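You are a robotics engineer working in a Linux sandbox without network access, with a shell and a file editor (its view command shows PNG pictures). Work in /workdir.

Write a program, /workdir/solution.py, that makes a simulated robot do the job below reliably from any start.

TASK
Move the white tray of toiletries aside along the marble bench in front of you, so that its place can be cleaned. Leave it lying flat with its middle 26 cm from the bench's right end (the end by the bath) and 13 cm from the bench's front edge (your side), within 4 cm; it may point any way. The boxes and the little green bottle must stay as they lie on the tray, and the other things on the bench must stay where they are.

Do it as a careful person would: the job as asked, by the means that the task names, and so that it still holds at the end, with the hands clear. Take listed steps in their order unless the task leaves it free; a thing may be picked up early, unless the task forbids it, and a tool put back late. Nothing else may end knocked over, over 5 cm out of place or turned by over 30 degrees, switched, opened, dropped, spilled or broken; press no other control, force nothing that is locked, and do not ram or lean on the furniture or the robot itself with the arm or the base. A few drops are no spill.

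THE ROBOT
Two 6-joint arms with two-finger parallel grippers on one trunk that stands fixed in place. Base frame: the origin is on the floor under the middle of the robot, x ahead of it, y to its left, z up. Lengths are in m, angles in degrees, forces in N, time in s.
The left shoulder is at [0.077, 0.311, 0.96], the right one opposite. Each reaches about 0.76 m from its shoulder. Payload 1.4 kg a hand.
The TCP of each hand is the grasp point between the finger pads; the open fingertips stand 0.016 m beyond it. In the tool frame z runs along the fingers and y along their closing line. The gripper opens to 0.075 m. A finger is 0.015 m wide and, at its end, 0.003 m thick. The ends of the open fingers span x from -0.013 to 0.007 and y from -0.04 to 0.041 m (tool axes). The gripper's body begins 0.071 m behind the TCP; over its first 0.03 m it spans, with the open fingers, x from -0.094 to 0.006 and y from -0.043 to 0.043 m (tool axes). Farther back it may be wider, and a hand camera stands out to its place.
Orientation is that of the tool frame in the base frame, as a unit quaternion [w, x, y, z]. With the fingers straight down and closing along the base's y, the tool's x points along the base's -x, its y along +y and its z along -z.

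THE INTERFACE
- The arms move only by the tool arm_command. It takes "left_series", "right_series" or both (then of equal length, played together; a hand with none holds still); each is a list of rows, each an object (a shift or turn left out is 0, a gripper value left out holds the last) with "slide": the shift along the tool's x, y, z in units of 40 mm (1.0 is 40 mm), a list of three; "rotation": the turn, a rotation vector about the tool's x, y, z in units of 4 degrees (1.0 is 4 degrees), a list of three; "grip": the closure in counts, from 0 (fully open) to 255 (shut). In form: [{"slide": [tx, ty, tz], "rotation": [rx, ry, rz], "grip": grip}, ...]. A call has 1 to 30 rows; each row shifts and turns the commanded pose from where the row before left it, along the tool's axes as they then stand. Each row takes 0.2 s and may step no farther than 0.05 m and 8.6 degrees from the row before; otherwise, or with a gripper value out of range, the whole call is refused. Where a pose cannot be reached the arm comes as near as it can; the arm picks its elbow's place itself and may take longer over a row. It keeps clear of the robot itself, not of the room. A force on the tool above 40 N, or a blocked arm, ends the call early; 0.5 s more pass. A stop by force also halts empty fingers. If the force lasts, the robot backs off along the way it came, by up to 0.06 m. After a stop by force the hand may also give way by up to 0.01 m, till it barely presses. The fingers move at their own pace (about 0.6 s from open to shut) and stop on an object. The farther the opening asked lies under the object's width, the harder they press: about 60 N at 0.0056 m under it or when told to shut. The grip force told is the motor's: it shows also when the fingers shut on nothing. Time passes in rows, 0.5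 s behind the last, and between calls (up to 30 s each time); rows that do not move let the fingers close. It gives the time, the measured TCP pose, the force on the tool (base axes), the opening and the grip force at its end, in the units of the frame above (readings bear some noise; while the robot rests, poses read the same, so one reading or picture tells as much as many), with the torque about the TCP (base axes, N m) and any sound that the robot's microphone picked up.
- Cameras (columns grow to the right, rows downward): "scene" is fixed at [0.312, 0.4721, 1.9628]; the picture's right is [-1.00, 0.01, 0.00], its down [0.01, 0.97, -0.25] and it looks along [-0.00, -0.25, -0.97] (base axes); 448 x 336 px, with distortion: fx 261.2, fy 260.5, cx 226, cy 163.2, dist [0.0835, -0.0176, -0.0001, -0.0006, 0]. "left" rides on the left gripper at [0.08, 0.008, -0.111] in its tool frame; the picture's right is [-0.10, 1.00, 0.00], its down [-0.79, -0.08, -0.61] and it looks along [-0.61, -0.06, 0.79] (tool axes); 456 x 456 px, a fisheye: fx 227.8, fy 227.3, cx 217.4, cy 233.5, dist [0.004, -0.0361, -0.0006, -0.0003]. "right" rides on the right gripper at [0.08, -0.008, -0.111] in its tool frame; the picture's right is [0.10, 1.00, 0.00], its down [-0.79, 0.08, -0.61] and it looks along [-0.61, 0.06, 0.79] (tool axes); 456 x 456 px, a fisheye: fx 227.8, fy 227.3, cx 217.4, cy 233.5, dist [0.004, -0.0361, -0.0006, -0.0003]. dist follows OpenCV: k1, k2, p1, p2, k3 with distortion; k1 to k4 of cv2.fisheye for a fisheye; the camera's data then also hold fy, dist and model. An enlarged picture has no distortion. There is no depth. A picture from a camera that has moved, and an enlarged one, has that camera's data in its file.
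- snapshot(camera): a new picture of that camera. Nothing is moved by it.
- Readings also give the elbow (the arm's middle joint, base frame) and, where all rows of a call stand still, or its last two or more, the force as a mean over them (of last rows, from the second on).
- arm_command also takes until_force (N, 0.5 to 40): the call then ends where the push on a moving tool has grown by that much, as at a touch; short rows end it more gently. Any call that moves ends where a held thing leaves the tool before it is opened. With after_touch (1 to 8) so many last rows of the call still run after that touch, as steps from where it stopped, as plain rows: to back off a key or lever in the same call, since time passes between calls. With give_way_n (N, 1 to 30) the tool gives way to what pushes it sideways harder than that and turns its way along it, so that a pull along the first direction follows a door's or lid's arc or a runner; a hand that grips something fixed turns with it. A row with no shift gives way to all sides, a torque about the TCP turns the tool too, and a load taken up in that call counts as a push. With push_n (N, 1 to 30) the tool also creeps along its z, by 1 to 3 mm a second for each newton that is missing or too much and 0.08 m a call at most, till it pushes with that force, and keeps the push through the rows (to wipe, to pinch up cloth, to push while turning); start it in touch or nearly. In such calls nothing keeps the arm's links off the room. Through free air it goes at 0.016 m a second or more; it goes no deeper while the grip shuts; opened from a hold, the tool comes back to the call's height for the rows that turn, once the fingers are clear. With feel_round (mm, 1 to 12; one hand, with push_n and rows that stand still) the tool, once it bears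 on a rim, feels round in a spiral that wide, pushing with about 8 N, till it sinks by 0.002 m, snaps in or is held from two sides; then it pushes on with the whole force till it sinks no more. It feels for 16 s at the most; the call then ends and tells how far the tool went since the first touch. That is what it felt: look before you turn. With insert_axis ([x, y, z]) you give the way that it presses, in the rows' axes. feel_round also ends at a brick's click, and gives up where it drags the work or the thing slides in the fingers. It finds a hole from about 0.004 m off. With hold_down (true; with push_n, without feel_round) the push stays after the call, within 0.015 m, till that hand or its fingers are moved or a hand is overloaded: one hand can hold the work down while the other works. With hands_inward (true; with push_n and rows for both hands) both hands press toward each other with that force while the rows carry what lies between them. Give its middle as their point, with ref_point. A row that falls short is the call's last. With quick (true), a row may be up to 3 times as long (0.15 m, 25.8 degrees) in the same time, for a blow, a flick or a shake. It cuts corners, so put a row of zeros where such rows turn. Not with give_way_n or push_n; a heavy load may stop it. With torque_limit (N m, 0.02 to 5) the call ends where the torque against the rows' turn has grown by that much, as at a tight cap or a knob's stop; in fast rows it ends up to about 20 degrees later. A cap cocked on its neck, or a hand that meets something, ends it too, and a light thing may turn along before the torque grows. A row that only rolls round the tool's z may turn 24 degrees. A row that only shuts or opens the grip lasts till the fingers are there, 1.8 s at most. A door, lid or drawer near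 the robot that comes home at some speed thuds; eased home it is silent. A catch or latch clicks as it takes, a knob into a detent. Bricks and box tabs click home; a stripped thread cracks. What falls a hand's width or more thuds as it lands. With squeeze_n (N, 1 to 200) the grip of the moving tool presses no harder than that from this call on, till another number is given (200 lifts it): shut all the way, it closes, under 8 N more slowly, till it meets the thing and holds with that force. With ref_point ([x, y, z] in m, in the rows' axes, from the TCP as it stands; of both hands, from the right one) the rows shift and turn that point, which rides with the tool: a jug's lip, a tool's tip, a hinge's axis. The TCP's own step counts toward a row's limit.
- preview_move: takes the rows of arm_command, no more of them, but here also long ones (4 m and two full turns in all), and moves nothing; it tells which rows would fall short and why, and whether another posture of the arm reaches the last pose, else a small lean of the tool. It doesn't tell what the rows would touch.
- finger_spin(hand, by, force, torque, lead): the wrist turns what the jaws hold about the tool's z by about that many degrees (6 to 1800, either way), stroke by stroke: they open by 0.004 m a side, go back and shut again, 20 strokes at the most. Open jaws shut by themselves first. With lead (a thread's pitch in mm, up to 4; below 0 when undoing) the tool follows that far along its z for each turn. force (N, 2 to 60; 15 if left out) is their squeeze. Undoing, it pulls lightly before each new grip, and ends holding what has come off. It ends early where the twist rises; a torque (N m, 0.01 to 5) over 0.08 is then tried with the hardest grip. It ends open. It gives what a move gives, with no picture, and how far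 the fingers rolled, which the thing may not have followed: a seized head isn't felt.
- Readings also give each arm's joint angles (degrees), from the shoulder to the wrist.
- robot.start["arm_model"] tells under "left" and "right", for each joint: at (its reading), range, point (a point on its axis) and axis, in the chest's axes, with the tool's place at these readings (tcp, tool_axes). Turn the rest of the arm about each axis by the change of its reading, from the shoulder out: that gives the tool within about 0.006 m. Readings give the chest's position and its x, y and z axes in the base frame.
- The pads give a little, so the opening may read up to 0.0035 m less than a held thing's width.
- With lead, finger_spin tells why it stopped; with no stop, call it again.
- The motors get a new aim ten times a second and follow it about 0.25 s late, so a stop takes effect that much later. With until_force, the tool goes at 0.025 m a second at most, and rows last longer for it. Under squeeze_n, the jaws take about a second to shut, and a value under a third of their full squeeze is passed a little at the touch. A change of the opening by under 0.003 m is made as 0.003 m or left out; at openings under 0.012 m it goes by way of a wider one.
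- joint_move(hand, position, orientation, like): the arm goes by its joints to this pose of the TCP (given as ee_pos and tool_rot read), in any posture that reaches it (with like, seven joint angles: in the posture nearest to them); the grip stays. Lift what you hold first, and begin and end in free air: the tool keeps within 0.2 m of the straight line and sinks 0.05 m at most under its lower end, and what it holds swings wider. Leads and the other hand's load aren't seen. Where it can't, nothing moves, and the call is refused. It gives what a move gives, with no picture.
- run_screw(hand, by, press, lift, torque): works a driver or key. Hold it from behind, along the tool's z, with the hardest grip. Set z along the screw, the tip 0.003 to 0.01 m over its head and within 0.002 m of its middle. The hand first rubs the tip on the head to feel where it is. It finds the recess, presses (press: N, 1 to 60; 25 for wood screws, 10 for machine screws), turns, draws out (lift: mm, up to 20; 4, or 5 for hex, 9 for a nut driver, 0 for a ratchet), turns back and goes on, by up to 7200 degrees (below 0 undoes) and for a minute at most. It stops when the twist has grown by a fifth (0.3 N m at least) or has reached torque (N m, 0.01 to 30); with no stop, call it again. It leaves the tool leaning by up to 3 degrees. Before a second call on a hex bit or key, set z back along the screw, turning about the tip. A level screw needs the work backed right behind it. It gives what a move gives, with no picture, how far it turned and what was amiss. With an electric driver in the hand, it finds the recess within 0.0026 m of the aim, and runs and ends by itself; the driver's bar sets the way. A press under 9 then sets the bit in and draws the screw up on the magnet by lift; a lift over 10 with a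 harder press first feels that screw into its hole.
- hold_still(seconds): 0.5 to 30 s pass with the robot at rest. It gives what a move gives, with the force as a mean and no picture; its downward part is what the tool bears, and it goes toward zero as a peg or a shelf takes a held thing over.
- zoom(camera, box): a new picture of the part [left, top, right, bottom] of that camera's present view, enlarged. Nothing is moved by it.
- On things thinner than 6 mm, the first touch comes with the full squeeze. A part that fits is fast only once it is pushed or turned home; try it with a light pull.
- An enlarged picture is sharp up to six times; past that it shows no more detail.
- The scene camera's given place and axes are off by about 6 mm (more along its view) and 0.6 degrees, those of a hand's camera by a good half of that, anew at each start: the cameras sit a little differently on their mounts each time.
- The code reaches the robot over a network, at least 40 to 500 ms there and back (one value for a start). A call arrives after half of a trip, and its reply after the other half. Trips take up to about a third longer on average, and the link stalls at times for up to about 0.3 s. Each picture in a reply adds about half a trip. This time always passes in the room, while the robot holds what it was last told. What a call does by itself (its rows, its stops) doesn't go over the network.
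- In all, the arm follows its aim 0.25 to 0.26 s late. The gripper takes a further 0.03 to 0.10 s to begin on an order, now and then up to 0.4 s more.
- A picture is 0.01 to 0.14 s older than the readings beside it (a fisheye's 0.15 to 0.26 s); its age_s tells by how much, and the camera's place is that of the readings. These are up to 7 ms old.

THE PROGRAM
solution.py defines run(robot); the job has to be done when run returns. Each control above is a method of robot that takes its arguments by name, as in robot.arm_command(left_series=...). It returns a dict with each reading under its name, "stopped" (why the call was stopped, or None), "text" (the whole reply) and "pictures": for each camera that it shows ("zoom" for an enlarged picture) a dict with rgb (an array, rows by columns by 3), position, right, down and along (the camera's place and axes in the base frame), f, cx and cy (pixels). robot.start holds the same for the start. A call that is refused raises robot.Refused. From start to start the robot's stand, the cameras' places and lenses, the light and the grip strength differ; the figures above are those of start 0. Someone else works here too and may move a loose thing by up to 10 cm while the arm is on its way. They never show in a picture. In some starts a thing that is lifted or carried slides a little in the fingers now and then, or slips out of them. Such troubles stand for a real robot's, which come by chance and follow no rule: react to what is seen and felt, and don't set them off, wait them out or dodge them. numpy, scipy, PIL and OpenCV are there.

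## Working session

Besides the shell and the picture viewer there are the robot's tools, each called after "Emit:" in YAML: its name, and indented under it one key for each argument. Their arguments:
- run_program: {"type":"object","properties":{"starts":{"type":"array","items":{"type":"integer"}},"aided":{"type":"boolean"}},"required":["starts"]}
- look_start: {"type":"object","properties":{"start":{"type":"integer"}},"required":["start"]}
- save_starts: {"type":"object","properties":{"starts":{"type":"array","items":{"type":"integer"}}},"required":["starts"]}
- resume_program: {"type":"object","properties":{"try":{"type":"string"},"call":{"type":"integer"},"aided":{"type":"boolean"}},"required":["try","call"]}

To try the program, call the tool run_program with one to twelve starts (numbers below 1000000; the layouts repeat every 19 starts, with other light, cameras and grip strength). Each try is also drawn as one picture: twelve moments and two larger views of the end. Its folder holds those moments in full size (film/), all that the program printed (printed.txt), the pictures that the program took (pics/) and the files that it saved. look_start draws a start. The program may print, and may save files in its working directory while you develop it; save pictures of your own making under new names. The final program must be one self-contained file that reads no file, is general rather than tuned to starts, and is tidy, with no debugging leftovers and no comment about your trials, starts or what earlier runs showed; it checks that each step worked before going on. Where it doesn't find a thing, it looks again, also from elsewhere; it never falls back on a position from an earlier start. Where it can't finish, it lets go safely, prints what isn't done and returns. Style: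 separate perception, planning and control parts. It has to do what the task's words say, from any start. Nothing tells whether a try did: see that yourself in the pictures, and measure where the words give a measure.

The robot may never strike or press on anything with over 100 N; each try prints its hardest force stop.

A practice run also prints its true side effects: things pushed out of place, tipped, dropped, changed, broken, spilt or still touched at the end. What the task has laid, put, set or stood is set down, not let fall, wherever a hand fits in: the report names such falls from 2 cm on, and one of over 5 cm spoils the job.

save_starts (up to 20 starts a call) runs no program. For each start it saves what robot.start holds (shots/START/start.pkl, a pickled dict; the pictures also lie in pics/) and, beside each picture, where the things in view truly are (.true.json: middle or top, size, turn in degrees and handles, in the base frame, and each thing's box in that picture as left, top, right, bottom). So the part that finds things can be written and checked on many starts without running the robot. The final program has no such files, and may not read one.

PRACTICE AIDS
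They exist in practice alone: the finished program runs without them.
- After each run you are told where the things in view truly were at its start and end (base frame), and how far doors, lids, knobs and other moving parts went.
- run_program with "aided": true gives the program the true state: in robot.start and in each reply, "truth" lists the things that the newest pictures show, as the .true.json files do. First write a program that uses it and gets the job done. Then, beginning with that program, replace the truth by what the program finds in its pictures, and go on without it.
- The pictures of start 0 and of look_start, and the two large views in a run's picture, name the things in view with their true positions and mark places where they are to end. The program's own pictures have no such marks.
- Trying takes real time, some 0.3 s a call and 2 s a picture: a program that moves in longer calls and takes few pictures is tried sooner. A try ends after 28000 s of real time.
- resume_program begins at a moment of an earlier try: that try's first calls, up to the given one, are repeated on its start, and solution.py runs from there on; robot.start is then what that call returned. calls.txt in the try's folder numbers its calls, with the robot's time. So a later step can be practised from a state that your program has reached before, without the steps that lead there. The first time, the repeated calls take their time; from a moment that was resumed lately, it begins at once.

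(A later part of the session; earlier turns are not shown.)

Emit:
run_program:
  starts: [2,11]
  aided: true

```text
start 2: the program ran to its end; ended at 48 s after 30 calls; force stops 0; side effects: none; picture: runs/010_start2/film.png
truly, at the start (base frame, m): amenity tray middle [0.52, 0.15, 0.808], turned -90.0 degrees; front strip top [0.528, 0.172, 0.8], turned -90.0 degrees; comb box flap middle [0.462, 0.26, 0.806], turned to 62.0 degrees (shut 0.0, open 88.0); comb box middle [0.47, 0.161, 0.808], turned -86.0 degrees; shampoo miniature middle [0.565, 0.266, 0.813], turned -90.0 degrees; dental kit box middle [0.508, 0.169, 0.813], turned -86.0 degrees; lid middle [0.587, 0.266, 0.813], turned -90.0 degrees; empty soap box middle [0.687, -0.125, 0.808], turned -87.0 degrees; empty soap box flap middle [0.685, -0.092, 0.804], turned to 62.0 degrees (shut 0.0, open 88.0); soap box middle [0.57, 0.226, 0.811], turned -95.0 degrees; shower cap box middle [0.571, 0.17, 0.811], turned -95.0 degrees
truly, at the end (base frame, m): amenity tray middle [0.531, -0.131, 0.808], turned -91.0 degrees; front strip top [0.528, 0.172, 0.8], turned -90.0 degrees; comb box middle [0.481, -0.119, 0.808], turned -86.0 degrees; dental kit box middle [0.519, -0.111, 0.813], turned -86.0 degrees; shower cap box middle [0.582, -0.111, 0.811], turned -96.0 degrees; soap box middle [0.582, -0.055, 0.811], turned -96.0 degrees; comb box flap middle [0.475, -0.02, 0.806], turned to 62.0 degrees (shut 0.0, open 88.0); dental kit box flap middle [0.513, -0.016, 0.813], turned to 0.0 degrees (shut 0.0, open 88.0); tumbler middle [0.745, -0.23, 0.846], turned -90.0 degrees; empty soap box middle [0.687, -0.125, 0.808], turned -87.0 degrees; shampoo miniature middle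 [0.577, -0.015, 0.814], turned -92.0 degrees; empty soap box flap middle [0.685, -0.092, 0.804], turned to 62.0 degrees (shut 0.0, open 88.0); toilet roll on the holder middle [0.523, -0.27, 0.604], turned -90.0 degrees; measuring jug middle [0.776, -0.33, 0.873], turned 180.0 degrees; lid middle [0.6, -0.016, 0.813], turned -92.0 degrees; shower cap box middle [0.755, -0.115, 0.808], turned -94.0 degrees
truly, parts that move: comb box flap turns from 0 (shut) to 88 (open) degrees: 62 at the start, 62 to 62 on the way, 62 at the end; empty soap box flap turns from 0 (shut) to 88 (open) degrees: 62 at the start, 62 to 62 on the way, 62 at the end; shower cap box flap turns from 0 (shut) to 88 (open) degrees: 0 at the start, 0 to 0 on the way, 0 at the end; soap box flap turns from 0 (shut) to 88 (open) degrees: 0 at the start, 0 to 0 on the way, 0 at the end; dental kit box flap turns from 0 (shut) to 88 (open) degrees: 0 at the start, 0 to 0 on the way, 0 at the end
Done: the tray's middle lies 0.3 cm from its place.

start 11: the program ran to its end; ended at 42 s after 28 calls; force stops 0; side effects: none; picture: runs/010_start11/film.png
truly, at the start (base frame, m): amenity tray middle [0.47, 0.1, 0.808], turned -90.0 degrees; front strip top [0.478, 0.122, 0.8], turned -90.0 degrees; comb box middle [0.42, 0.111, 0.808], turned -86.0 degrees; comb box flap middle [0.412, 0.21, 0.806], turned to 62.0 degrees (shut 0.0, open 88.0); dental kit box middle [0.458, 0.119, 0.813], turned -86.0 degrees; shower cap box middle [0.521, 0.12, 0.811], turned -95.0 degrees; soap box middle [0.52, 0.176, 0.811], turned -95.0 degrees; shampoo miniature middle [0.515, 0.217, 0.813], turned -90.0 degrees; lid middle [0.537, 0.216, 0.813], turned -90.0 degrees;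 empty soap box flap middle [0.635, -0.142, 0.804], turned to 62.0 degrees (shut 0.0, open 88.0); empty soap box middle [0.637, -0.175, 0.808], turned -87.0 degrees; nail brush middle [0.695, 0.08, 0.817], turned -96.0 degrees; basin plug middle [0.69, 0.165, 0.813], turned -90.0 degrees; toilet cloth middle [0.673, 0.259, 0.812], its own corners [[0.626, 0.316, 0.803], [0.621, 0.307, 0.808], [0.605, 0.299, 0.81], [0.624, 0.316, 0.82]], 28% lying open; shower cap box middle [0.705, -0.165, 0.808], turned -94.0 degrees; tumbler middle [0.695, -0.28, 0.846], turned -90.0 degrees
truly, at the end (base frame, m): amenity tray middle [0.48, -0.185, 0.808], turned -90.0 degrees; front strip top [0.478, 0.122, 0.8], turned -90.0 degrees; comb box middle [0.43, -0.173, 0.808], turned -86.0 degrees; dental kit box middle [0.468, -0.166, 0.813], turned -86.0 degrees; shower cap box middle [0.531, -0.164, 0.811], turned -96.0 degrees; soap box middle [0.53, -0.109, 0.811], turned -95.0 degrees; comb box flap middle [0.423, -0.074, 0.806], turned to 62.0 degrees (shut 0.0, open 88.0); tumbler middle [0.695, -0.28, 0.846], turned -90.0 degrees; empty soap box middle [0.637, -0.175, 0.808], turned -87.0 degrees; shampoo miniature middle [0.525, -0.069, 0.814], turned -93.0 degrees; lid middle [0.548, -0.07, 0.813], turned -93.0 degrees; empty soap box flap middle [0.635, -0.142, 0.804], turned to 62.0 degrees (shut 0.0, open 88.0); toilet roll on the holder middle [0.473, -0.32, 0.604], turned -90.0 degrees; measuring jug middle [0.726, -0.38, 0.873], turned 180.0 degrees; shower cap box middle [0.705, -0.165, 0.808], turned -94.0 degrees; soap wrapper middle [0.734, -0.219, 0.807], its own corners [[0.705, -0.194, 0.8], [0.704, -0.243, 0.8], [0.764, -0.244, 0.8], [0.765, -0.196, 0.8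]], 70% lying open
truly, parts that move: comb box flap turns from 0 (shut) to 88 (open) degrees: 62 at the start, 62 to 62 on the way, 62 at the end; empty soap box flap turns from 0 (shut) to 88 (open) degrees: 62 at the start, 62 to 62 on the way, 62 at the end
Done: the tray's middle lies 0.5 cm from its place.
```

```bash
cd /workdir; cat $(ls -d runs/*start2 | tail -1)/dev.txt
```

```text
      true [0.52, 0.15, 0.808] 0.0 [0.8, 0.816] [ 45. 116.]
   see scene [531.7 152.9 813.1] [0.  0.  0.2] 0.96
   bench None None
3.6 r 6 pos [ 414.9 -118.9 1002.7] lag [-5.1  1.1  2.7] yaw 0.2 w 31.8 0.0 F [-4.4, -1.2, -2.2]
      true [0.52, 0.15, 0.808] 0.0 [0.8, 0.816] [ 45. 116.]
   see scene [532.4 152.5 811.5] [0.  0.  0.4] 0.94
   bench [ 413.6 -388.2  811.5] 0.0
8.0 r 7 pos [485.  -21.9 935.7] lag [ 1.7 -3.4  5.2] yaw 0.2 w 31.8 0.0 F [-1.4, -0.5, 1.7]
      true [0.52, 0.15, 0.808] 0.0 [0.8, 0.816] [ 45. 116.]
   see scene [532.4 152.7 811.5] [0.  0.  0.4] 0.97
      true [0.52, 0.15, 0.808] 0.0 [0.8, 0.816] [ 45. 116.]
   see hand [526.3 158.1 814.4] [ 0.8 -2.7 -0.2] 0.90
12.5 r 7 pos [523.3  13.5 869.6] lag [-1.6 -3.4  3.4] yaw -0.1 w 31.8 0.1 F [-4.4, -3.6, 0.3]
      true [0.52, 0.15, 0.808] 0.0 [0.8, 0.816] [ 45. 116.]
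   see scene [532.4 152.3 811.5] [0.  0.  0.4] 0.91
14.7 r 4 pos [526.9  17.4 852.8] lag [2.  0.5 9.6] yaw -0.2 w 31.8 0.1 F [0.3, 0.7, 2.2]
15.9 r 2 pos [526.2  16.9 846.2] lag [1.3 0.  8. ] yaw -0.2 w 31.8 0.1 F [-1.9, -1.8, 1.4]
17.1 r 2 pos [526.6  17.4 841.6] lag [1.7 0.5 8.4] yaw -0.1 w 31.8 0.0 F [0.5, -0.4, 1.8]
18.3 r 2 pos [526.5  17.  837.6] lag [1.6 0.1 9.4] yaw -0.1 w 31.8 0.1 F [0.0, -0.8, 1.4]
19.5 r 2 pos [526.6  17.2 832. ] lag [1.7 0.3 8.8] yaw -0.1 w 31.8 0.0 F [0.3, -0.2, 1.1]
20.7 r 2 pos [526.9  17.3 828.9] lag [ 2.   0.4 10.7] yaw -0.0 w 31.9 0.4 F [0.0, -0.4, 2.9]
21.9 r 2 pos [526.9  17.3 828.5] lag [ 2.   0.4 15.3] yaw -0.0 w 31.9 0.7 F [-0.5, -1.8, 5.3]
      true [0.52, 0.15, 0.808] 0.0 [0.8, 0.816] [ 45. 116.]
   see scene [532.3 152.6 811.5] [0.  0.  0.4] 0.82
24.6 r 6 pos [528.9  16.6 826.1] lag [ 4.  -0.3 12.9] yaw -0.3 w 13.0 0.7 F [-5.4, -3.9, 2.6]
26.8 r 2 pos [529.4  19.5 826.2] lag [ 4.5  2.6 13. ] yaw -0.5 w 4.5 19.2 F [-4.1, -3.5, 2.5]
28.0 r 2 pos [529.6  19.5 827.2] lag [4.7 2.6 8. ] yaw -0.6 w 4.5 19.4 F [-4.6, -3.5, 0.0]
32.8 r 20 pos [ 540.3 -118.6  825.2] lag [ 5.  14.5  6. ] yaw 0.2 w 4.2 17.8 F [2.8, 2.7, 0.2]
      true [0.525, 0.02, 0.808] 1.0 [0.8, 0.816] [ 44.  116.2]
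   see scene [538.8  22.5 811.5] [0.  0.  1.6] 0.83
38.1 r 20 pos [ 541.9 -272.3  823.4] lag [ 5.6 10.9  4.2] yaw -1.5 w 4.2 17.5 F [-1.6, 2.2, 1.2]
      true [0.531, -0.13, 0.808] -1.0 [0.8, 0.816] [ 44.  116.8]
   see scene [ 546.2 -125.6  811.5] [ 0.   0.  -0.9] 0.81
40.1 r 3 pos [ 542.2 -270.   825.1] lag [0.3 2.3 1.7] yaw -1.5 w 4.3 18.0 F [-5.2, -0.8, 0.4]
43.1 r 9 pos [ 543.5 -268.2  826.8] lag [1.6 4.1 3.4] yaw -1.8 w 32.2 0.0 F [-1.4, -0.4, 2.7]
45.2 r 6 pos [ 521.4 -277.7  851.3] lag [ 2.5  3.  -3.7] yaw -2.2 w 32.3 0.1 F [3.6, -0.4, -0.2]
47.2 r 6 pos [ 452.2 -306.4  948.2] lag [ 2.4 -0.6 -1.7] yaw -2.3 w 32.3 0.0 F [4.1, 0.7, 0.2]
      true [0.531, -0.131, 0.808] -1.0 [0.8, 0.816] [ 44.  116.8]
   see scene [ 546.5 -128.1  811.5] [ 0.   0.  -0.8] 0.88
```

```bash
cd /workdir && cat dev/src.py
```

```text
"""Slides the tray of toiletries along the bench to the place that the task names.

The scene camera finds the tray and the bench's front right corner, and the right hand's camera
locates the tray's right rim. The fingers feel their way down astride that rim, pinch it lightly and
draw the tray over the bench in short legs, so that it stays flat. Each leg is checked by sight.

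Lengths are in metres and angles in degrees.
"""

from contextlib import suppress
from dataclasses import dataclass

import cv2
import numpy as np
from scipy.ndimage import gaussian_filter1d
from scipy.optimize import least_squares
from scipy.spatial.transform import Rotation

# The task.
GOAL_FROM_FRONT = 0.13
GOAL_FROM_END = 0.26
GOAL_TOLERANCE = 0.04

# The tray's shape. Its frame lies in the middle of its underside, with y along its length.
TRAY_LENGTH = 0.284
TRAY_WIDTH = 0.178
TRAY_HEIGHT = 0.016
TRAY_CORNER = 0.028
TRAY_RIM = 0.0035
TRAY_FLARE = 15.0

UP = np.array([0.0, 0.0, 1.0])


# ----------------------------------------------------------------------------------------------
# Geometry
# ----------------------------------------------------------------------------------------------


def turn(axes, degrees):
    return Rotation.from_euler(axes, degrees, degrees=True)


@dataclass(frozen=True)
class Pose:
    position: np.ndarray
    rotation: Rotation

    @classmethod
    def at(cls, x=0.0, y=0.0, z=0.0, yaw=0.0):
        return cls(np.array([x, y, z], float), turn("z", yaw))

    def apply(self, points):
        return np.asarray(points, float) @ self.rotation.as_matrix().T + self.position

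    def inverse(self):
        back = self.rotation.inv()
        return Pose(-back.apply(self.position), back)

    def __mul__(self, other):
        return Pose(self.apply(other.position), self.rotation * other.rotation)

    def shifted(self, by):
        return Pose(self.position + by, self.rotation)

    def turned(self, rotation, about):
        return Pose(about + rotation.apply(self.position - about), rotation * self.rotation)

    def toward(self, other, share):
        spin = Rotation.from_rotvec(share * (self.rotation.inv() * other.rotation).as_rotvec())
        return Pose(self.position + share * (other.position - self.position), self.rotation * spin)

    def levelled(self):
        return Pose.at(*self.position, self.yaw)

    def distance(self, other):
        return float(np.linalg.norm(other.position - self.position))

    def angle(self, other):
        return float(np.degrees((self.rotation.inv() * other.rotation).magnitude()))

    @property
    def yaw(self):
        ahead = self.rotation.apply([1.0, 0.0, 0.0])
        return float(np.degrees(np.arctan2(ahead[1], ahead[0])))


def plane_grid(frame, xs, ys, height=0.0):
    """Points of a frame's plane, with its x down the rows and its y along the columns."""
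    x, y = np.meshgrid(xs, ys, indexing="ij")
    return frame.apply(np.stack([x, y, np.full_like(x, height)], axis=-1))


def tray_outline(spacing):
    """Points round the rim's outer edge in the tray's frame, and their outward normals."""
    inner = np.array([TRAY_WIDTH, TRAY_LENGTH]) / 2 - TRAY_CORNER
    corners = inner * np.array([[1, 1], [-1, 1], [-1, -1], [1, -1]])
    centres, quarters = [], []
    for i, corner in enumerate(corners):
        count = round(np.pi / 2 * TRAY_CORNER / spacing)
        centres += [corner] * count
        quarters += list(i + (np.arange(count) + 0.5) / count)
        side = corners[(i + 1) % 4] - corner
        count = round(np.linalg.norm(side) / spacing)
        centres += [corner + side * (j + 0.5) / count for j in range(count)]
        quarters += [i + 1] * count
    angles = np.array(quarters) * np.pi / 2
    normals = np.column_stack([np.cos(angles), np.sin(angles), np.zeros(len(angles))])
    points = np.column_stack([centres, np.full(len(angles), TRAY_HEIGHT)]) + TRAY_CORNER * normals
    return points, normals


# ----------------------------------------------------------------------------------------------
# Perception
# ----------------------------------------------------------------------------------------------

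# Which of a pose's x, y, z and turns about x, y, z a fit may change.
ON_THE_BENCH = [0, 1, 5]
LEVEL = [0, 1, 2, 5]
ANY_WAY = [0, 1, 2, 3, 4, 5]


def sample(cue, pixels):
    """A cue's values at a grid of pixels; NaN outside the picture."""
    return cv2.remap(cue, pixels.astype(np.float32), None, cv2.INTER_LINEAR, borderValue=np.nan)


class View:
    """A camera's picture as logarithmic cues, which don't depend on exposure or colour cast."""

    def __init__(self, picture):
        self.picture = picture
        self.fisheye = picture.get("model") == "fisheye"
        self.position = np.asarray(picture["position"], float)
        self.axes = np.array([picture[name] for name in ("right", "down", "along")], float)
        log = np.log(cv2.GaussianBlur(picture["rgb"].astype(np.float32), (0, 0), 0.7) + 8.0)
        brightness = log.mean(axis=2)
        blueness = log[..., 2] - log[..., :2].mean(axis=2)
        white = brightness >= np.percentile(brightness, 85)
        self.brightness = brightness - np.median(brightness[white])
        self.blueness = blueness - np.median(blueness[white])
        pale = (self.brightness > -1.3) & (np.abs(self.blueness) < 0.3)
        self.pale_blueness = np.where(pale, self.blueness, np.float32("nan"))

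    def pixels(self, points):
        """Where points of the base frame show in the picture."""
        picture = self.picture
        x, y, z = np.moveaxis((points - self.position) @ self.axes.T, -1, 0)
        k = picture["dist"]
        if self.fisheye:
            radius = np.hypot(x, y) + 1e-9
            angle = np.arctan2(radius, z)
            scale = angle * np.polyval([k[3], k[2], k[1], k[0], 1.0], angle**2) / radius
            u, v, seen = x * scale, y * scale, angle < 1.3
        else:
            x, y = x / np.maximum(z, 1e-6), y / np.maximum(z, 1e-6)
            r2 = x * x + y * y
            scale = np.polyval([k[4], k[1], k[0], 1.0], r2)
            u = x * scale + 2 * k[2] * x * y + k[3] * (r2 + 2 * x * x)
            v = y * scale + 2 * k[3] * x * y + k[2] * (r2 + 2 * y * y)
            seen = r2 < 2.0
        pixels = np.stack([picture["f"] * u + picture["cx"], picture["fy"] * v + picture["cy"]], axis=-1)
        return np.where(seen[..., None], pixels, -1000.0)

    def read(self, cue, points):
        return sample(cue, self.pixels(points))

    def white_at(self, points):
        """Whether it is bright enough there for the bench or the tray. A hand's camera sees deeper shadows."""
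        return self.read(self.brightness, points) > (-1.2 if self.fisheye else -0.7)


def rough_trays(view, planes, span, yaws, cell=0.005):
    """For each plane, where within the span the tray's outline matches best; the best first."""
    reach = int(np.hypot(TRAY_LENGTH, TRAY_WIDTH) / 2 / cell) + 1
    points, normals = tray_outline(cell)
    templates = np.zeros((len(yaws), 2 * reach + 1, 2 * reach + 1, 2), np.float32)
    for template, yaw in zip(templates, yaws):
        cells = np.round(turn("z", yaw).apply(points - TRAY_RIM * normals)[:, :2] / cell).astype(int) + reach
        np.add.at(template, tuple(cells.T), -turn("z", yaw).apply(normals)[:, :2])
    xs, ys = (np.arange(-int(half / cell) - reach, int(half / cell) + reach + 1) * cell for half in span)
    found = []
    for plane in planes:
        grid = plane_grid(plane, xs, ys, TRAY_HEIGHT)
        blueness = np.where(view.white_at(grid), view.read(view.pale_blueness, grid), np.nan)
        slope = np.nan_to_num(np.stack(np.gradient(blueness), axis=-1))
        slope /= np.linalg.norm(slope, axis=-1, keepdims=True) + 0.015
        slope = cv2.GaussianBlur(slope.astype(np.float32), (0, 0), 1.0)
        match = np.array([cv2.matchTemplate(slope, template, cv2.TM_CCORR) for template in templates])
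        k, i, j = np.unravel_index(match.argmax(), match.shape)
        found.append((match[k, i, j], plane * Pose.at(xs[i + reach], ys[j + reach], yaw=yaws[k])))
    return [pose for _, pose in sorted(found, key=lambda entry: -entry[0])]


def find_drops(cue, at, across, reach, least):
    """Searches across an outline for a drop of the cue: its offset in pixels, and whether there is one."""
    steps = np.arange(-reach - 3, reach + 3.25, 0.5)
    profile = sample(cue, at[:, None] + steps[None, :, None] * across[:, None])
    drop = np.nan_to_num(-gaussian_filter1d(profile, 1.4, axis=1, order=1, truncate=2.5) / 0.5)
    peak = np.zeros(drop.shape, bool)
    peak[:, 1:-1] = (drop[:, 1:-1] >= drop[:, :-2]) & (drop[:, 1:-1] > np.maximum(drop[:, 2:], least))
    merit = np.where(peak, np.minimum(drop, 5 * least), 0.0) * np.exp(-0.5 * (steps / reach) ** 2)
    best = np.clip(merit.argmax(axis=1), 1, len(steps) - 2)
    before, top, after = (drop[np.arange(len(at)), best + i] for i in (-1, 0, 1))
    between = np.clip((after - before) / np.maximum(2 * top - before - after, 1e-9), -1, 1)
    return steps[best] + 0.25 * between, peak.any(axis=1)


def rim_edges(view, tray, reach, use_shade):
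    """Matches points of the rim to edges in the picture.

    The tray is bluer than the bench. Where its shaded outer wall faces the camera, the rim also ends
    in a drop of brightness, which is sharper but only safe to use once the fit is close.
    """
    rim, normals = tray_outline(0.007)
    sight = tray.inverse().apply(view.position) - rim
    shaded = use_shade & (np.sum(sight * normals, axis=1) > 0.15 * np.linalg.norm(sight, axis=1))
    points = rim - np.where(shaded, 0.0, TRAY_RIM)[:, None] * normals
    at = view.pixels(tray.apply(points))
    along = view.pixels(tray.apply(points + 0.001 * np.cross(UP, normals))) - at
    across = np.column_stack([-along[:, 1], along[:, 0]]) / (np.linalg.norm(along, axis=1, keepdims=True) + 1e-9)
    by_shade, darkens = find_drops(view.brightness, at, across, reach, 0.03)
    by_colour, coloured = find_drops(view.pale_blueness, at, across, reach, 0.006)
    on_bench = view.white_at(tray.apply(rim + 0.012 * normals)[None])[0]
    offset, found = np.where(shaded, by_shade, by_colour), np.where(shaded, darkens, coloured & on_bench)
    return points, across, offset, found


def fit_tray(view, rough, free):
    """Draws a rough pose onto the rim in the picture: the pose, and the share of the rim that fits."""

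    def moved(values):
        change = np.zeros(6)
        change[free] = values
        return Pose(rough.position + 0.01 * change[:3], Rotation.from_rotvec(0.05 * change[3:]) * rough.rotation)

    def misfit(values, points, edges, across):
        distance = np.sum((view.pixels(moved(values).apply(points)) - edges) * across, axis=1)
        return np.concatenate([distance, 0.3 * values])

    if view.fisheye:
        passes = [(6, False), (4, False), (5, True), (3, True), (2, True)]
    else:
        passes = [(3, False), (2, False), (2, False)]
    values = np.zeros(len(free))
    for reach, use_shade in passes:
        points, across, offset, found = rim_edges(view, moved(values), reach, use_shade)
        edges = view.pixels(moved(values).apply(points)) + offset[:, None] * across
        matches = (points[found], edges[found], across[found])
        values = least_squares(misfit, values, args=matches, loss="cauchy", f_scale=reach / 4).x
    _, _, offset, found = rim_edges(view, moved(values), 2, view.fisheye)
    return moved(values), float(np.mean(found & (np.abs(offset) < 1.0)))


def best_tray(view, roughs, free, least_share):
    tray, share = max((fit_tray(view, rough, free) for rough in roughs), key=lambda fit: fit[1])
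    return tray if share >= least_share else None


def search_tray(view):
    """The tray anywhere within the arms' reach, on a top of any usual height; None if it doesn't show."""
    planes = [Pose.at(0.5, 0.0, height) for height in np.arange(0.65, 0.96, 0.05)]
    roughs = rough_trays(view, planes, (0.3, 0.55), np.arange(-90, 90, 5))
    return best_tray(view, roughs[:5], ANY_WAY if view.fisheye else LEVEL, 0.65)


def track_tray(view, expected):
    """The tray near where it is expected, in the fixed camera's view; None if it doesn't show."""
    roughs = rough_trays(view, [expected], (0.16, 0.16), np.arange(-48, 49, 3))
    return best_tray(view, roughs, ON_THE_BENCH, 0.5)


def tray_from_hand(view, expected):
    """The tray as a hand's camera sees it; None if it doesn't show.

    The hand's readings are some degrees off, so the tray seems to lean. A grasp that is planned on this
    apparent pose makes up for that error.
    """
    leans = [turn("xy", [a, b]) for a in range(-6, 7, 3) for b in range(-6, 7, 3)]
    planes = [expected.turned(lean, view.position) for lean in leans]
    return best_tray(view, rough_trays(view, planes, (0.14, 0.14), np.arange(-40, 41, 5))[:8], ANY_WAY, 0.65)


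def bench_colour(view, tray):
    """The brightness and blueness of the bench's top round the tray."""
    rim, normals = tray_outline(0.01)
    ring = tray.apply(rim - TRAY_HEIGHT * UP + np.array([0.015, 0.025, 0.035])[:, None, None] * normals)
    brightness, blueness = view.read(view.brightness, ring), view.read(view.blueness, ring)
    lit = brightness >= np.nanpercentile(brightness, 40)
    return np.median(brightness[lit]), np.median(blueness[lit])


def edge_evidence(view, colour, frame, places, along, darkest):
    """For lines x = place of a frame: at each point along them, how much it looks like the bench's edge.

    The bench lies on the side of greater x. Where what lies beyond is darker than the bench by more than
    darkest, it is taken for an arm that hides the edge.
    """
    grid = plane_grid(frame, places, along)
    brightness = view.read(view.brightness, grid) - colour[0]
    blueness = view.read(view.blueness, grid) - colour[1]

    def beside(values, rows):
        return np.roll(values, -rows, axis=0)

    step = np.maximum(beside(brightness, 2) - beside(brightness, -2), 0.0) / 0.2
    step += np.abs(beside(blueness, 2) - beside(blueness, -2)) / 0.06
    marble = np.exp(-((blueness / 0.05) ** 2) - (brightness / 0.6) ** 4)
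    inside = np.mean([beside(marble, rows) for rows in (3, 6, 9)], axis=0)
    evidence = np.nan_to_num(inside * (beside(brightness, -4) > -darkest) * step**2 / (step**2 + 1.0))
    evidence[:4] = evidence[-9:] = 0.0
    return evidence


def clear_peak(places, scores, least):
    """The middle of the highest peak, if it is high enough and has no rival; else None."""
    near = np.abs(places - places[scores.argmax()]) < 0.03
    if scores.max() < max(least, 1.5 * scores[~near].max()):
        return None
    return float(np.average(places[near], weights=np.maximum(scores[near] - 0.7 * scores.max(), 0.0)))


def find_bench(views, tray):
    """The bench's front right corner, with x to the back and y to the left; None if it doesn't show.

    The views are of one camera in one place: what an arm hides in one may show in another.
    """
    colours = [bench_colour(view, tray) for view in views]

    def line_scores(frame, places, along, darkest):
        evidence = [edge_evidence(view, colour, frame, places, along, darkest) for view, colour in zip(views, colours)]
        return np.max(evidence, axis=0).mean(axis=1)

    places = np.arange(-0.35, 0.0, 0.003)
    frames = [tray * Pose.at(yaw=yaw - tray.yaw) for yaw in np.arange(-20, 20.1, 0.5)]
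    fronts = [line_scores(frame, places, np.arange(-0.45, 0.45, 0.01), np.inf) for frame in frames]
    best = int(np.argmax(np.max(fronts, axis=1)))
    front = clear_peak(places, fronts[best], 0.3)
    if front is None:
        return None
    on_front = frames[best] * Pose.at(x=front)
    places = np.arange(-1.0, -TRAY_LENGTH / 2, 0.003)
    end = clear_peak(places, line_scores(on_front * Pose.at(yaw=90), places, -np.arange(0.01, 0.28, 0.005), 0.8), 0.25)
    return None if end is None else on_front * Pose.at(y=end)


# ----------------------------------------------------------------------------------------------
# Planning
# ----------------------------------------------------------------------------------------------

PINCH_HEIGHT = 0.019  # of the TCP over the bench, with the fingertips on the tray's floor
RIGHT_RIM = np.array([0.0, -TRAY_LENGTH / 2, 0.0])  # in the tray's frame
GRASP_STYLES = ((32, 0.0), (36, -0.015), (40, -0.03), (42, -0.045))  # forward lean, place along the rim
VIEWPOINTS = np.array([[-0.05, -0.03, 0.10], [-0.07, 0.0, 0.13], [-0.10, -0.04, 0.15]])  # from the grasp
LONG_LEG = 0.15
SHORT_LEG = 0.04


def leaning(forward, left):
    """The tool's orientation with the fingers pointing down and that far forward and left, closing sideways."""
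    return turn("x", left) * turn("y", 180 - forward)


LOOKOUTS = (
    Pose(np.array([0.42, -0.12, 1.0]), leaning(20, 0)),
    Pose(np.array([0.42, -0.22, 1.02]), leaning(20, 0)),
    Pose(np.array([0.42, 0.0, 1.0]), leaning(25, 10)),
)


def rim_grasps(tray):
    """Pinches on the right rim with the fingers along its sloping wall; later ones need less reach."""
    return [
        tray * Pose(RIGHT_RIM + [along, 0.001, PINCH_HEIGHT], leaning(forward, TRAY_FLARE))
        for forward, along in GRASP_STYLES
    ]


def goal_miss(tray, bench):
    """How far the tray's middle lies from the goal."""
    x, y, _ = bench.inverse().apply(tray.position)
    return float(np.hypot(x - GOAL_FROM_FRONT, y - GOAL_FROM_END))


def next_stop(tray, bench):
    """Where the tray is to go next.

    It is first brought square and into line with the goal, since things stand behind that line. The last
    corrections only put its middle right.
    """
    here = bench.inverse() * tray
    x, y, _ = here.position
    if goal_miss(tray, bench) < SHORT_LEG and abs(here.yaw) < 10:
        return bench * Pose.at(GOAL_FROM_FRONT, GOAL_FROM_END, yaw=here.yaw)
    leg = LONG_LEG if abs(x - GOAL_FROM_FRONT) < 0.02 and abs(here.yaw) < 8 else SHORT_LEG
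    return bench * Pose.at(GOAL_FROM_FRONT, y + np.clip(GOAL_FROM_END - y, -leg, leg))


def drawing_pose(hand, tray, stop):
    """Where a hand that holds the right rim has to go, to bring the tray to the stop."""
    shift = (stop.apply(RIGHT_RIM) - tray.apply(RIGHT_RIM)) * [1.0, 1.0, 0.0]
    return hand.turned(turn("z", stop.yaw - tray.yaw), hand.position).shifted(shift)


# ----------------------------------------------------------------------------------------------
# Control
# ----------------------------------------------------------------------------------------------

ROW_TIME = 0.2
ROWS_PER_CALL = 30
FULL_OPENING = 0.075
ASTRIDE_OPENING = 0.032
RIM_OPENINGS = (0.002, 0.010)  # between which the fingers hold the tray's wall
PINCH_FORCE = 15.0  # N; too light to lever the tray off the bench
FREE_SPEED = 0.12
GENTLE_SPEED = 0.04
FEEL_STEP = 0.005
PRELOAD = 0.007  # how far the aim stays under the hand, so that the soft arm keeps the tray flat
LEFT_HAND_ASIDE = 0.42
ATTEMPTS = 6
LEGS = 14


class Setback(Exception):
    """A step didn't work out; the job can be taken up again after letting go."""


class GiveUp(Exception):
    """The job can't be finished."""


def row_between(start, end):
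    step = start.inverse() * end
    return {"slide": (step.position / 0.04).tolist(), "rotation": (step.rotation.as_rotvec(degrees=True) / 4).tolist()}


def grip_counts(opening):
    return int(round(255 * (1 - opening / FULL_OPENING)))


class Hand:
    """One arm. Rows move its aim, which the soft joints trail, so both aim and measured pose are kept."""

    def __init__(self, robot, side):
        self.robot = robot
        self.side = side
        self.reading = robot.start
        self.aim = self.pose

    @property
    def pose(self):
        w, x, y, z = self.reading[f"{self.side}_tool_rot"]
        return Pose(np.array(self.reading[f"{self.side}_ee_pos"], float), Rotation.from_quat([x, y, z, w]))

    @property
    def opening(self):
        return self.reading[f"{self.side}_width"]

    def play(self, rows, **options):
        for first in range(0, len(rows), ROWS_PER_CALL):
            series = {f"{self.side}_series": rows[first : first + ROWS_PER_CALL]}
            self.reading = self.robot.arm_command(**series, **options)
            if self.reading["stopped"] or "out of reach" in self.reading["text"]:
                self.aim = self.pose
                raise Setback(self.reading["stopped"] or f"the {self.side} hand fell short")

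    def move(self, target, speed=FREE_SPEED, opening=None):
        """Goes straight to a pose, starting and ending softly."""
        start, self.aim = self.aim, target
        count = int(np.ceil(max(start.distance(target) / (speed * ROW_TIME), start.angle(target) / (40 * speed), 1)))
        poses = [start.toward(target, share) for share in (1 - np.cos(np.linspace(0, np.pi, count + 1))) / 2]
        rows = [row_between(a, b) for a, b in zip(poses, poses[1:])] + [{}]
        if opening is not None:
            rows[0]["grip"] = grip_counts(opening)
        self.play(rows)

    def ease_fingers(self, opening):
        """Opens or closes the fingers slowly, so that they don't jolt what they meet."""
        count = max(1, int(abs(opening - self.opening) / 0.003))
        self.play([{"grip": grip_counts(width)} for width in np.linspace(self.opening, opening, count + 1)[1:]])

    def squeeze(self, force):
        self.play([{"grip": grip_counts(0.0)}] * 2, squeeze_n=force)

    def reaches(self, *poses):
        rows = [row_between(a, b) for a, b in zip((self.aim,) + poses, poses)]
        return "fall short" not in self.robot.preview_move(**{f"{self.side}_series": rows})["text"]

    def feel_down(self, depth):
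        """Steps down till the hand no longer follows its aim; joint friction makes the force too unsure for this."""
        heights = [self.pose.position[2]]
        for _ in range(int(depth / FEEL_STEP)):
            self.move(self.aim.shifted(-FEEL_STEP * UP), GENTLE_SPEED)
            heights.append(self.pose.position[2])
            if len(heights) > 2 and heights[-3] - heights[-1] < 0.7 * FEEL_STEP:
                return
        raise Setback("the fingers didn't meet the bench")


class TrayMover:
    """Does the job. The poses of tray and bench are kept as the scene camera sees them."""

    def __init__(self, robot):
        self.robot = robot
        self.left = Hand(robot, "left")
        self.right = Hand(robot, "right")
        self.tray = None
        self.bench = None

    def view(self, camera):
        return View(self.robot.snapshot(camera=camera)["pictures"][camera])

    def do_job(self):
        """Gives how far from the goal the tray is left."""
        self.clear_left_hand()
        self.survey()
        for _ in range(ATTEMPTS):
            if goal_miss(self.tray, self.bench) < GOAL_TOLERANCE / 2:
                break
            try:
                self.pinch_rim(self.approach())
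                self.slide()
            except Setback as setback:
                print(f"Starting over: {setback}.")
            self.let_go()
            if self.track(self.tray) is None:
                self.survey()
        return goal_miss(self.tray, self.bench)

    def clear_left_hand(self):
        gap = LEFT_HAND_ASIDE - self.left.pose.position[1]
        if gap > 0.05:
            self.left.move(self.left.aim.shifted([-0.03, gap, 0.0]))

    def survey(self):
        """Finds the tray and the bench's corner: with the scene camera, else with the hand's from some lookouts."""
        scenes = []
        for lookout in (None,) + LOOKOUTS:
            if lookout:
                self.right.move(lookout, opening=ASTRIDE_OPENING)
            scenes.append(self.view("scene"))
            tray = search_tray(scenes[-1])
            bench = tray and find_bench(scenes, tray)
            if lookout and not bench:
                close = self.view("right")
                seen = search_tray(close)
                corner = seen and find_bench([close], seen)
                if corner:
                    tray = tray or seen.levelled()
                    bench = tray * seen.inverse() * corner
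            if bench:
                self.tray, self.bench = tray, bench
                return
        raise GiveUp("the tray or the bench's corner wasn't found")

    def track(self, expected):
        """Looks for the tray near a pose. Gives how far from there its right rim is, or None if it doesn't show."""
        seen = track_tray(self.view("scene"), expected)
        self.tray = seen or expected
        return seen and float(np.linalg.norm(seen.apply(RIGHT_RIM) - expected.apply(RIGHT_RIM)))

    def check_unmoved(self, by):
        if (self.track(self.tray) or 0.0) > by:
            raise Setback("the tray has moved")

    def choose_grasp(self, tray):
        """The first grasp that the arm reaches with some length to spare."""
        for grasp in rim_grasps(tray):
            if self.right.reaches(grasp.shifted(VIEWPOINTS[0]), grasp.shifted([0.015, 0.015, 0.035]), grasp):
                return grasp
        raise GiveUp("the tray's rim is out of reach")

    def approach(self):
        """Brings the open fingers just over the rim, guided by the hand's camera. Gives the grasp."""
        rough = self.choose_grasp(self.tray)
        for viewpoint in VIEWPOINTS:
            self.right.move(rough.shifted(viewpoint), opening=ASTRIDE_OPENING)
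            self.check_unmoved(0.03)
            seen = tray_from_hand(self.view("right"), self.tray)
            if seen:
                grasp = self.choose_grasp(seen)
                self.right.move(grasp.shifted(0.035 * UP), 2 * GENTLE_SPEED)
                self.check_unmoved(0.008)
                return grasp
        raise Setback("the hand's camera didn't find the tray")

    def pinch_rim(self, grasp):
        hand = self.right
        hand.move(grasp.shifted(0.012 * UP), GENTLE_SPEED)
        hand.feel_down(0.05)
        if hand.pose.position[2] > grasp.position[2] + TRAY_HEIGHT:
            raise Setback("the fingers came down on something")
        self.check_unmoved(0.008)
        hand.ease_fingers(0.0125)
        hand.squeeze(PINCH_FORCE)
        self.check_hold()
        hand.move(hand.aim.shifted((hand.pose.position[2] - PRELOAD - hand.aim.position[2]) * UP), GENTLE_SPEED)

    def check_hold(self):
        if not RIM_OPENINGS[0] < self.right.opening < RIM_OPENINGS[1]:
            raise Setback("the fingers don't hold the rim")

    def slide(self):
        hand = self.right
        for _ in range(LEGS):
            if goal_miss(self.tray, self.bench) < GOAL_TOLERANCE / 5:
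                return
            stop = next_stop(self.tray, self.bench)
            hand.move(drawing_pose(hand.aim, self.tray, stop), GENTLE_SPEED)
            self.check_hold()
            if (self.track(stop) or 0.0) > 0.05:
                raise Setback("the tray doesn't follow the hand")

    def let_go(self):
        """Takes the strain off the arm, so that it doesn't spring against the tray, opens and draws back."""
        hand = self.right
        if hand.pose.position[2] > self.tray.position[2] + 0.09:
            return
        hand.move(Pose(hand.pose.position, hand.aim.rotation), GENTLE_SPEED)
        hand.ease_fingers(ASTRIDE_OPENING)
        hand.move(hand.aim * Pose.at(z=-0.04), GENTLE_SPEED)
        hand.move(hand.aim * Pose.at(z=-0.12))


def run(robot):
    mover = TrayMover(robot)
    try:
        miss = mover.do_job()
    except (GiveUp, Setback, robot.Refused) as trouble:
        print(f"Not done, the tray isn't known to be in its place: {trouble}.")
        if mover.tray:
            with suppress(Setback, robot.Refused):
                mover.let_go()
        return
    verdict = "Done" if miss < GOAL_TOLERANCE else "Not done"
    print(f"{verdict}: the tray's middle lies {100 * miss:.1f} cm from its place.")
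```

```bash
cd /workdir && cat dev/tail.py && ls runs | tail -20
```

```text
# ---- development log
_LOG=[]
def _L(*a): _LOG.append(' '.join(str(x) for x in a))
np.set_printoptions(precision=1,suppress=True,linewidth=200)
_play=Hand.play
def _p(self,rows,**o):
    try: _play(self,rows,**o)
    finally: _L('%.1f'%self.reading['t'],self.side[0],len(rows),'pos',self.pose.position*1000,'lag',(self.pose.position-self.aim.position)*1000,'yaw %.1f'%(self.pose*Pose(np.zeros(3),leaning(32,15).inv())).yaw,'w %.1f'%(self.opening*1000),self.reading[self.side+'_grip_force'],'F',self.reading[self.side+'_ft_force'])
Hand.play=_p
_bt=best_tray
def best_tray(view,roughs,free,least):
    t,s=max((fit_tray(view,r,free) for r in roughs),key=lambda f:f[1])
    _L('   see','hand' if view.fisheye else 'scene',t.position*1000,np.degrees(t.rotation.as_rotvec()),'%.2f'%s)
    return t if s>=least else None
_fb=find_bench
def find_bench(v,t):
    b=_fb(v,t); _L('   bench',b and b.position*1000,b and round(b.yaw,1)); return b
_view=TrayMover.view
def _v(self,camera):
    r=self.robot.snapshot(camera=camera); T={t['name']:t for t in r.get('truth') or []}
    t=T.get('amenity tray'); b=T.get('shampoo miniature')
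    if t: _L('      true',t['centre'],t['yaw']+90,t['foot_top_z'],b and turn('z',-t['yaw']-90).apply(np.array(b['centre'])-t['centre'])[:2]*1000)
    return View(r['pictures'][camera])
TrayMover.view=_v
_run=run
def run(robot):
    try: _run(robot)
    finally: open('dev.txt','w').write('\n'.join(_LOG)+'\n')
002_start5
003_start5
004_start5
005_start5
006_start0
006_start1
006_start2
006_start3
007_start10
007_start4
007_start6
009_start9
010_start11
010_start2
```

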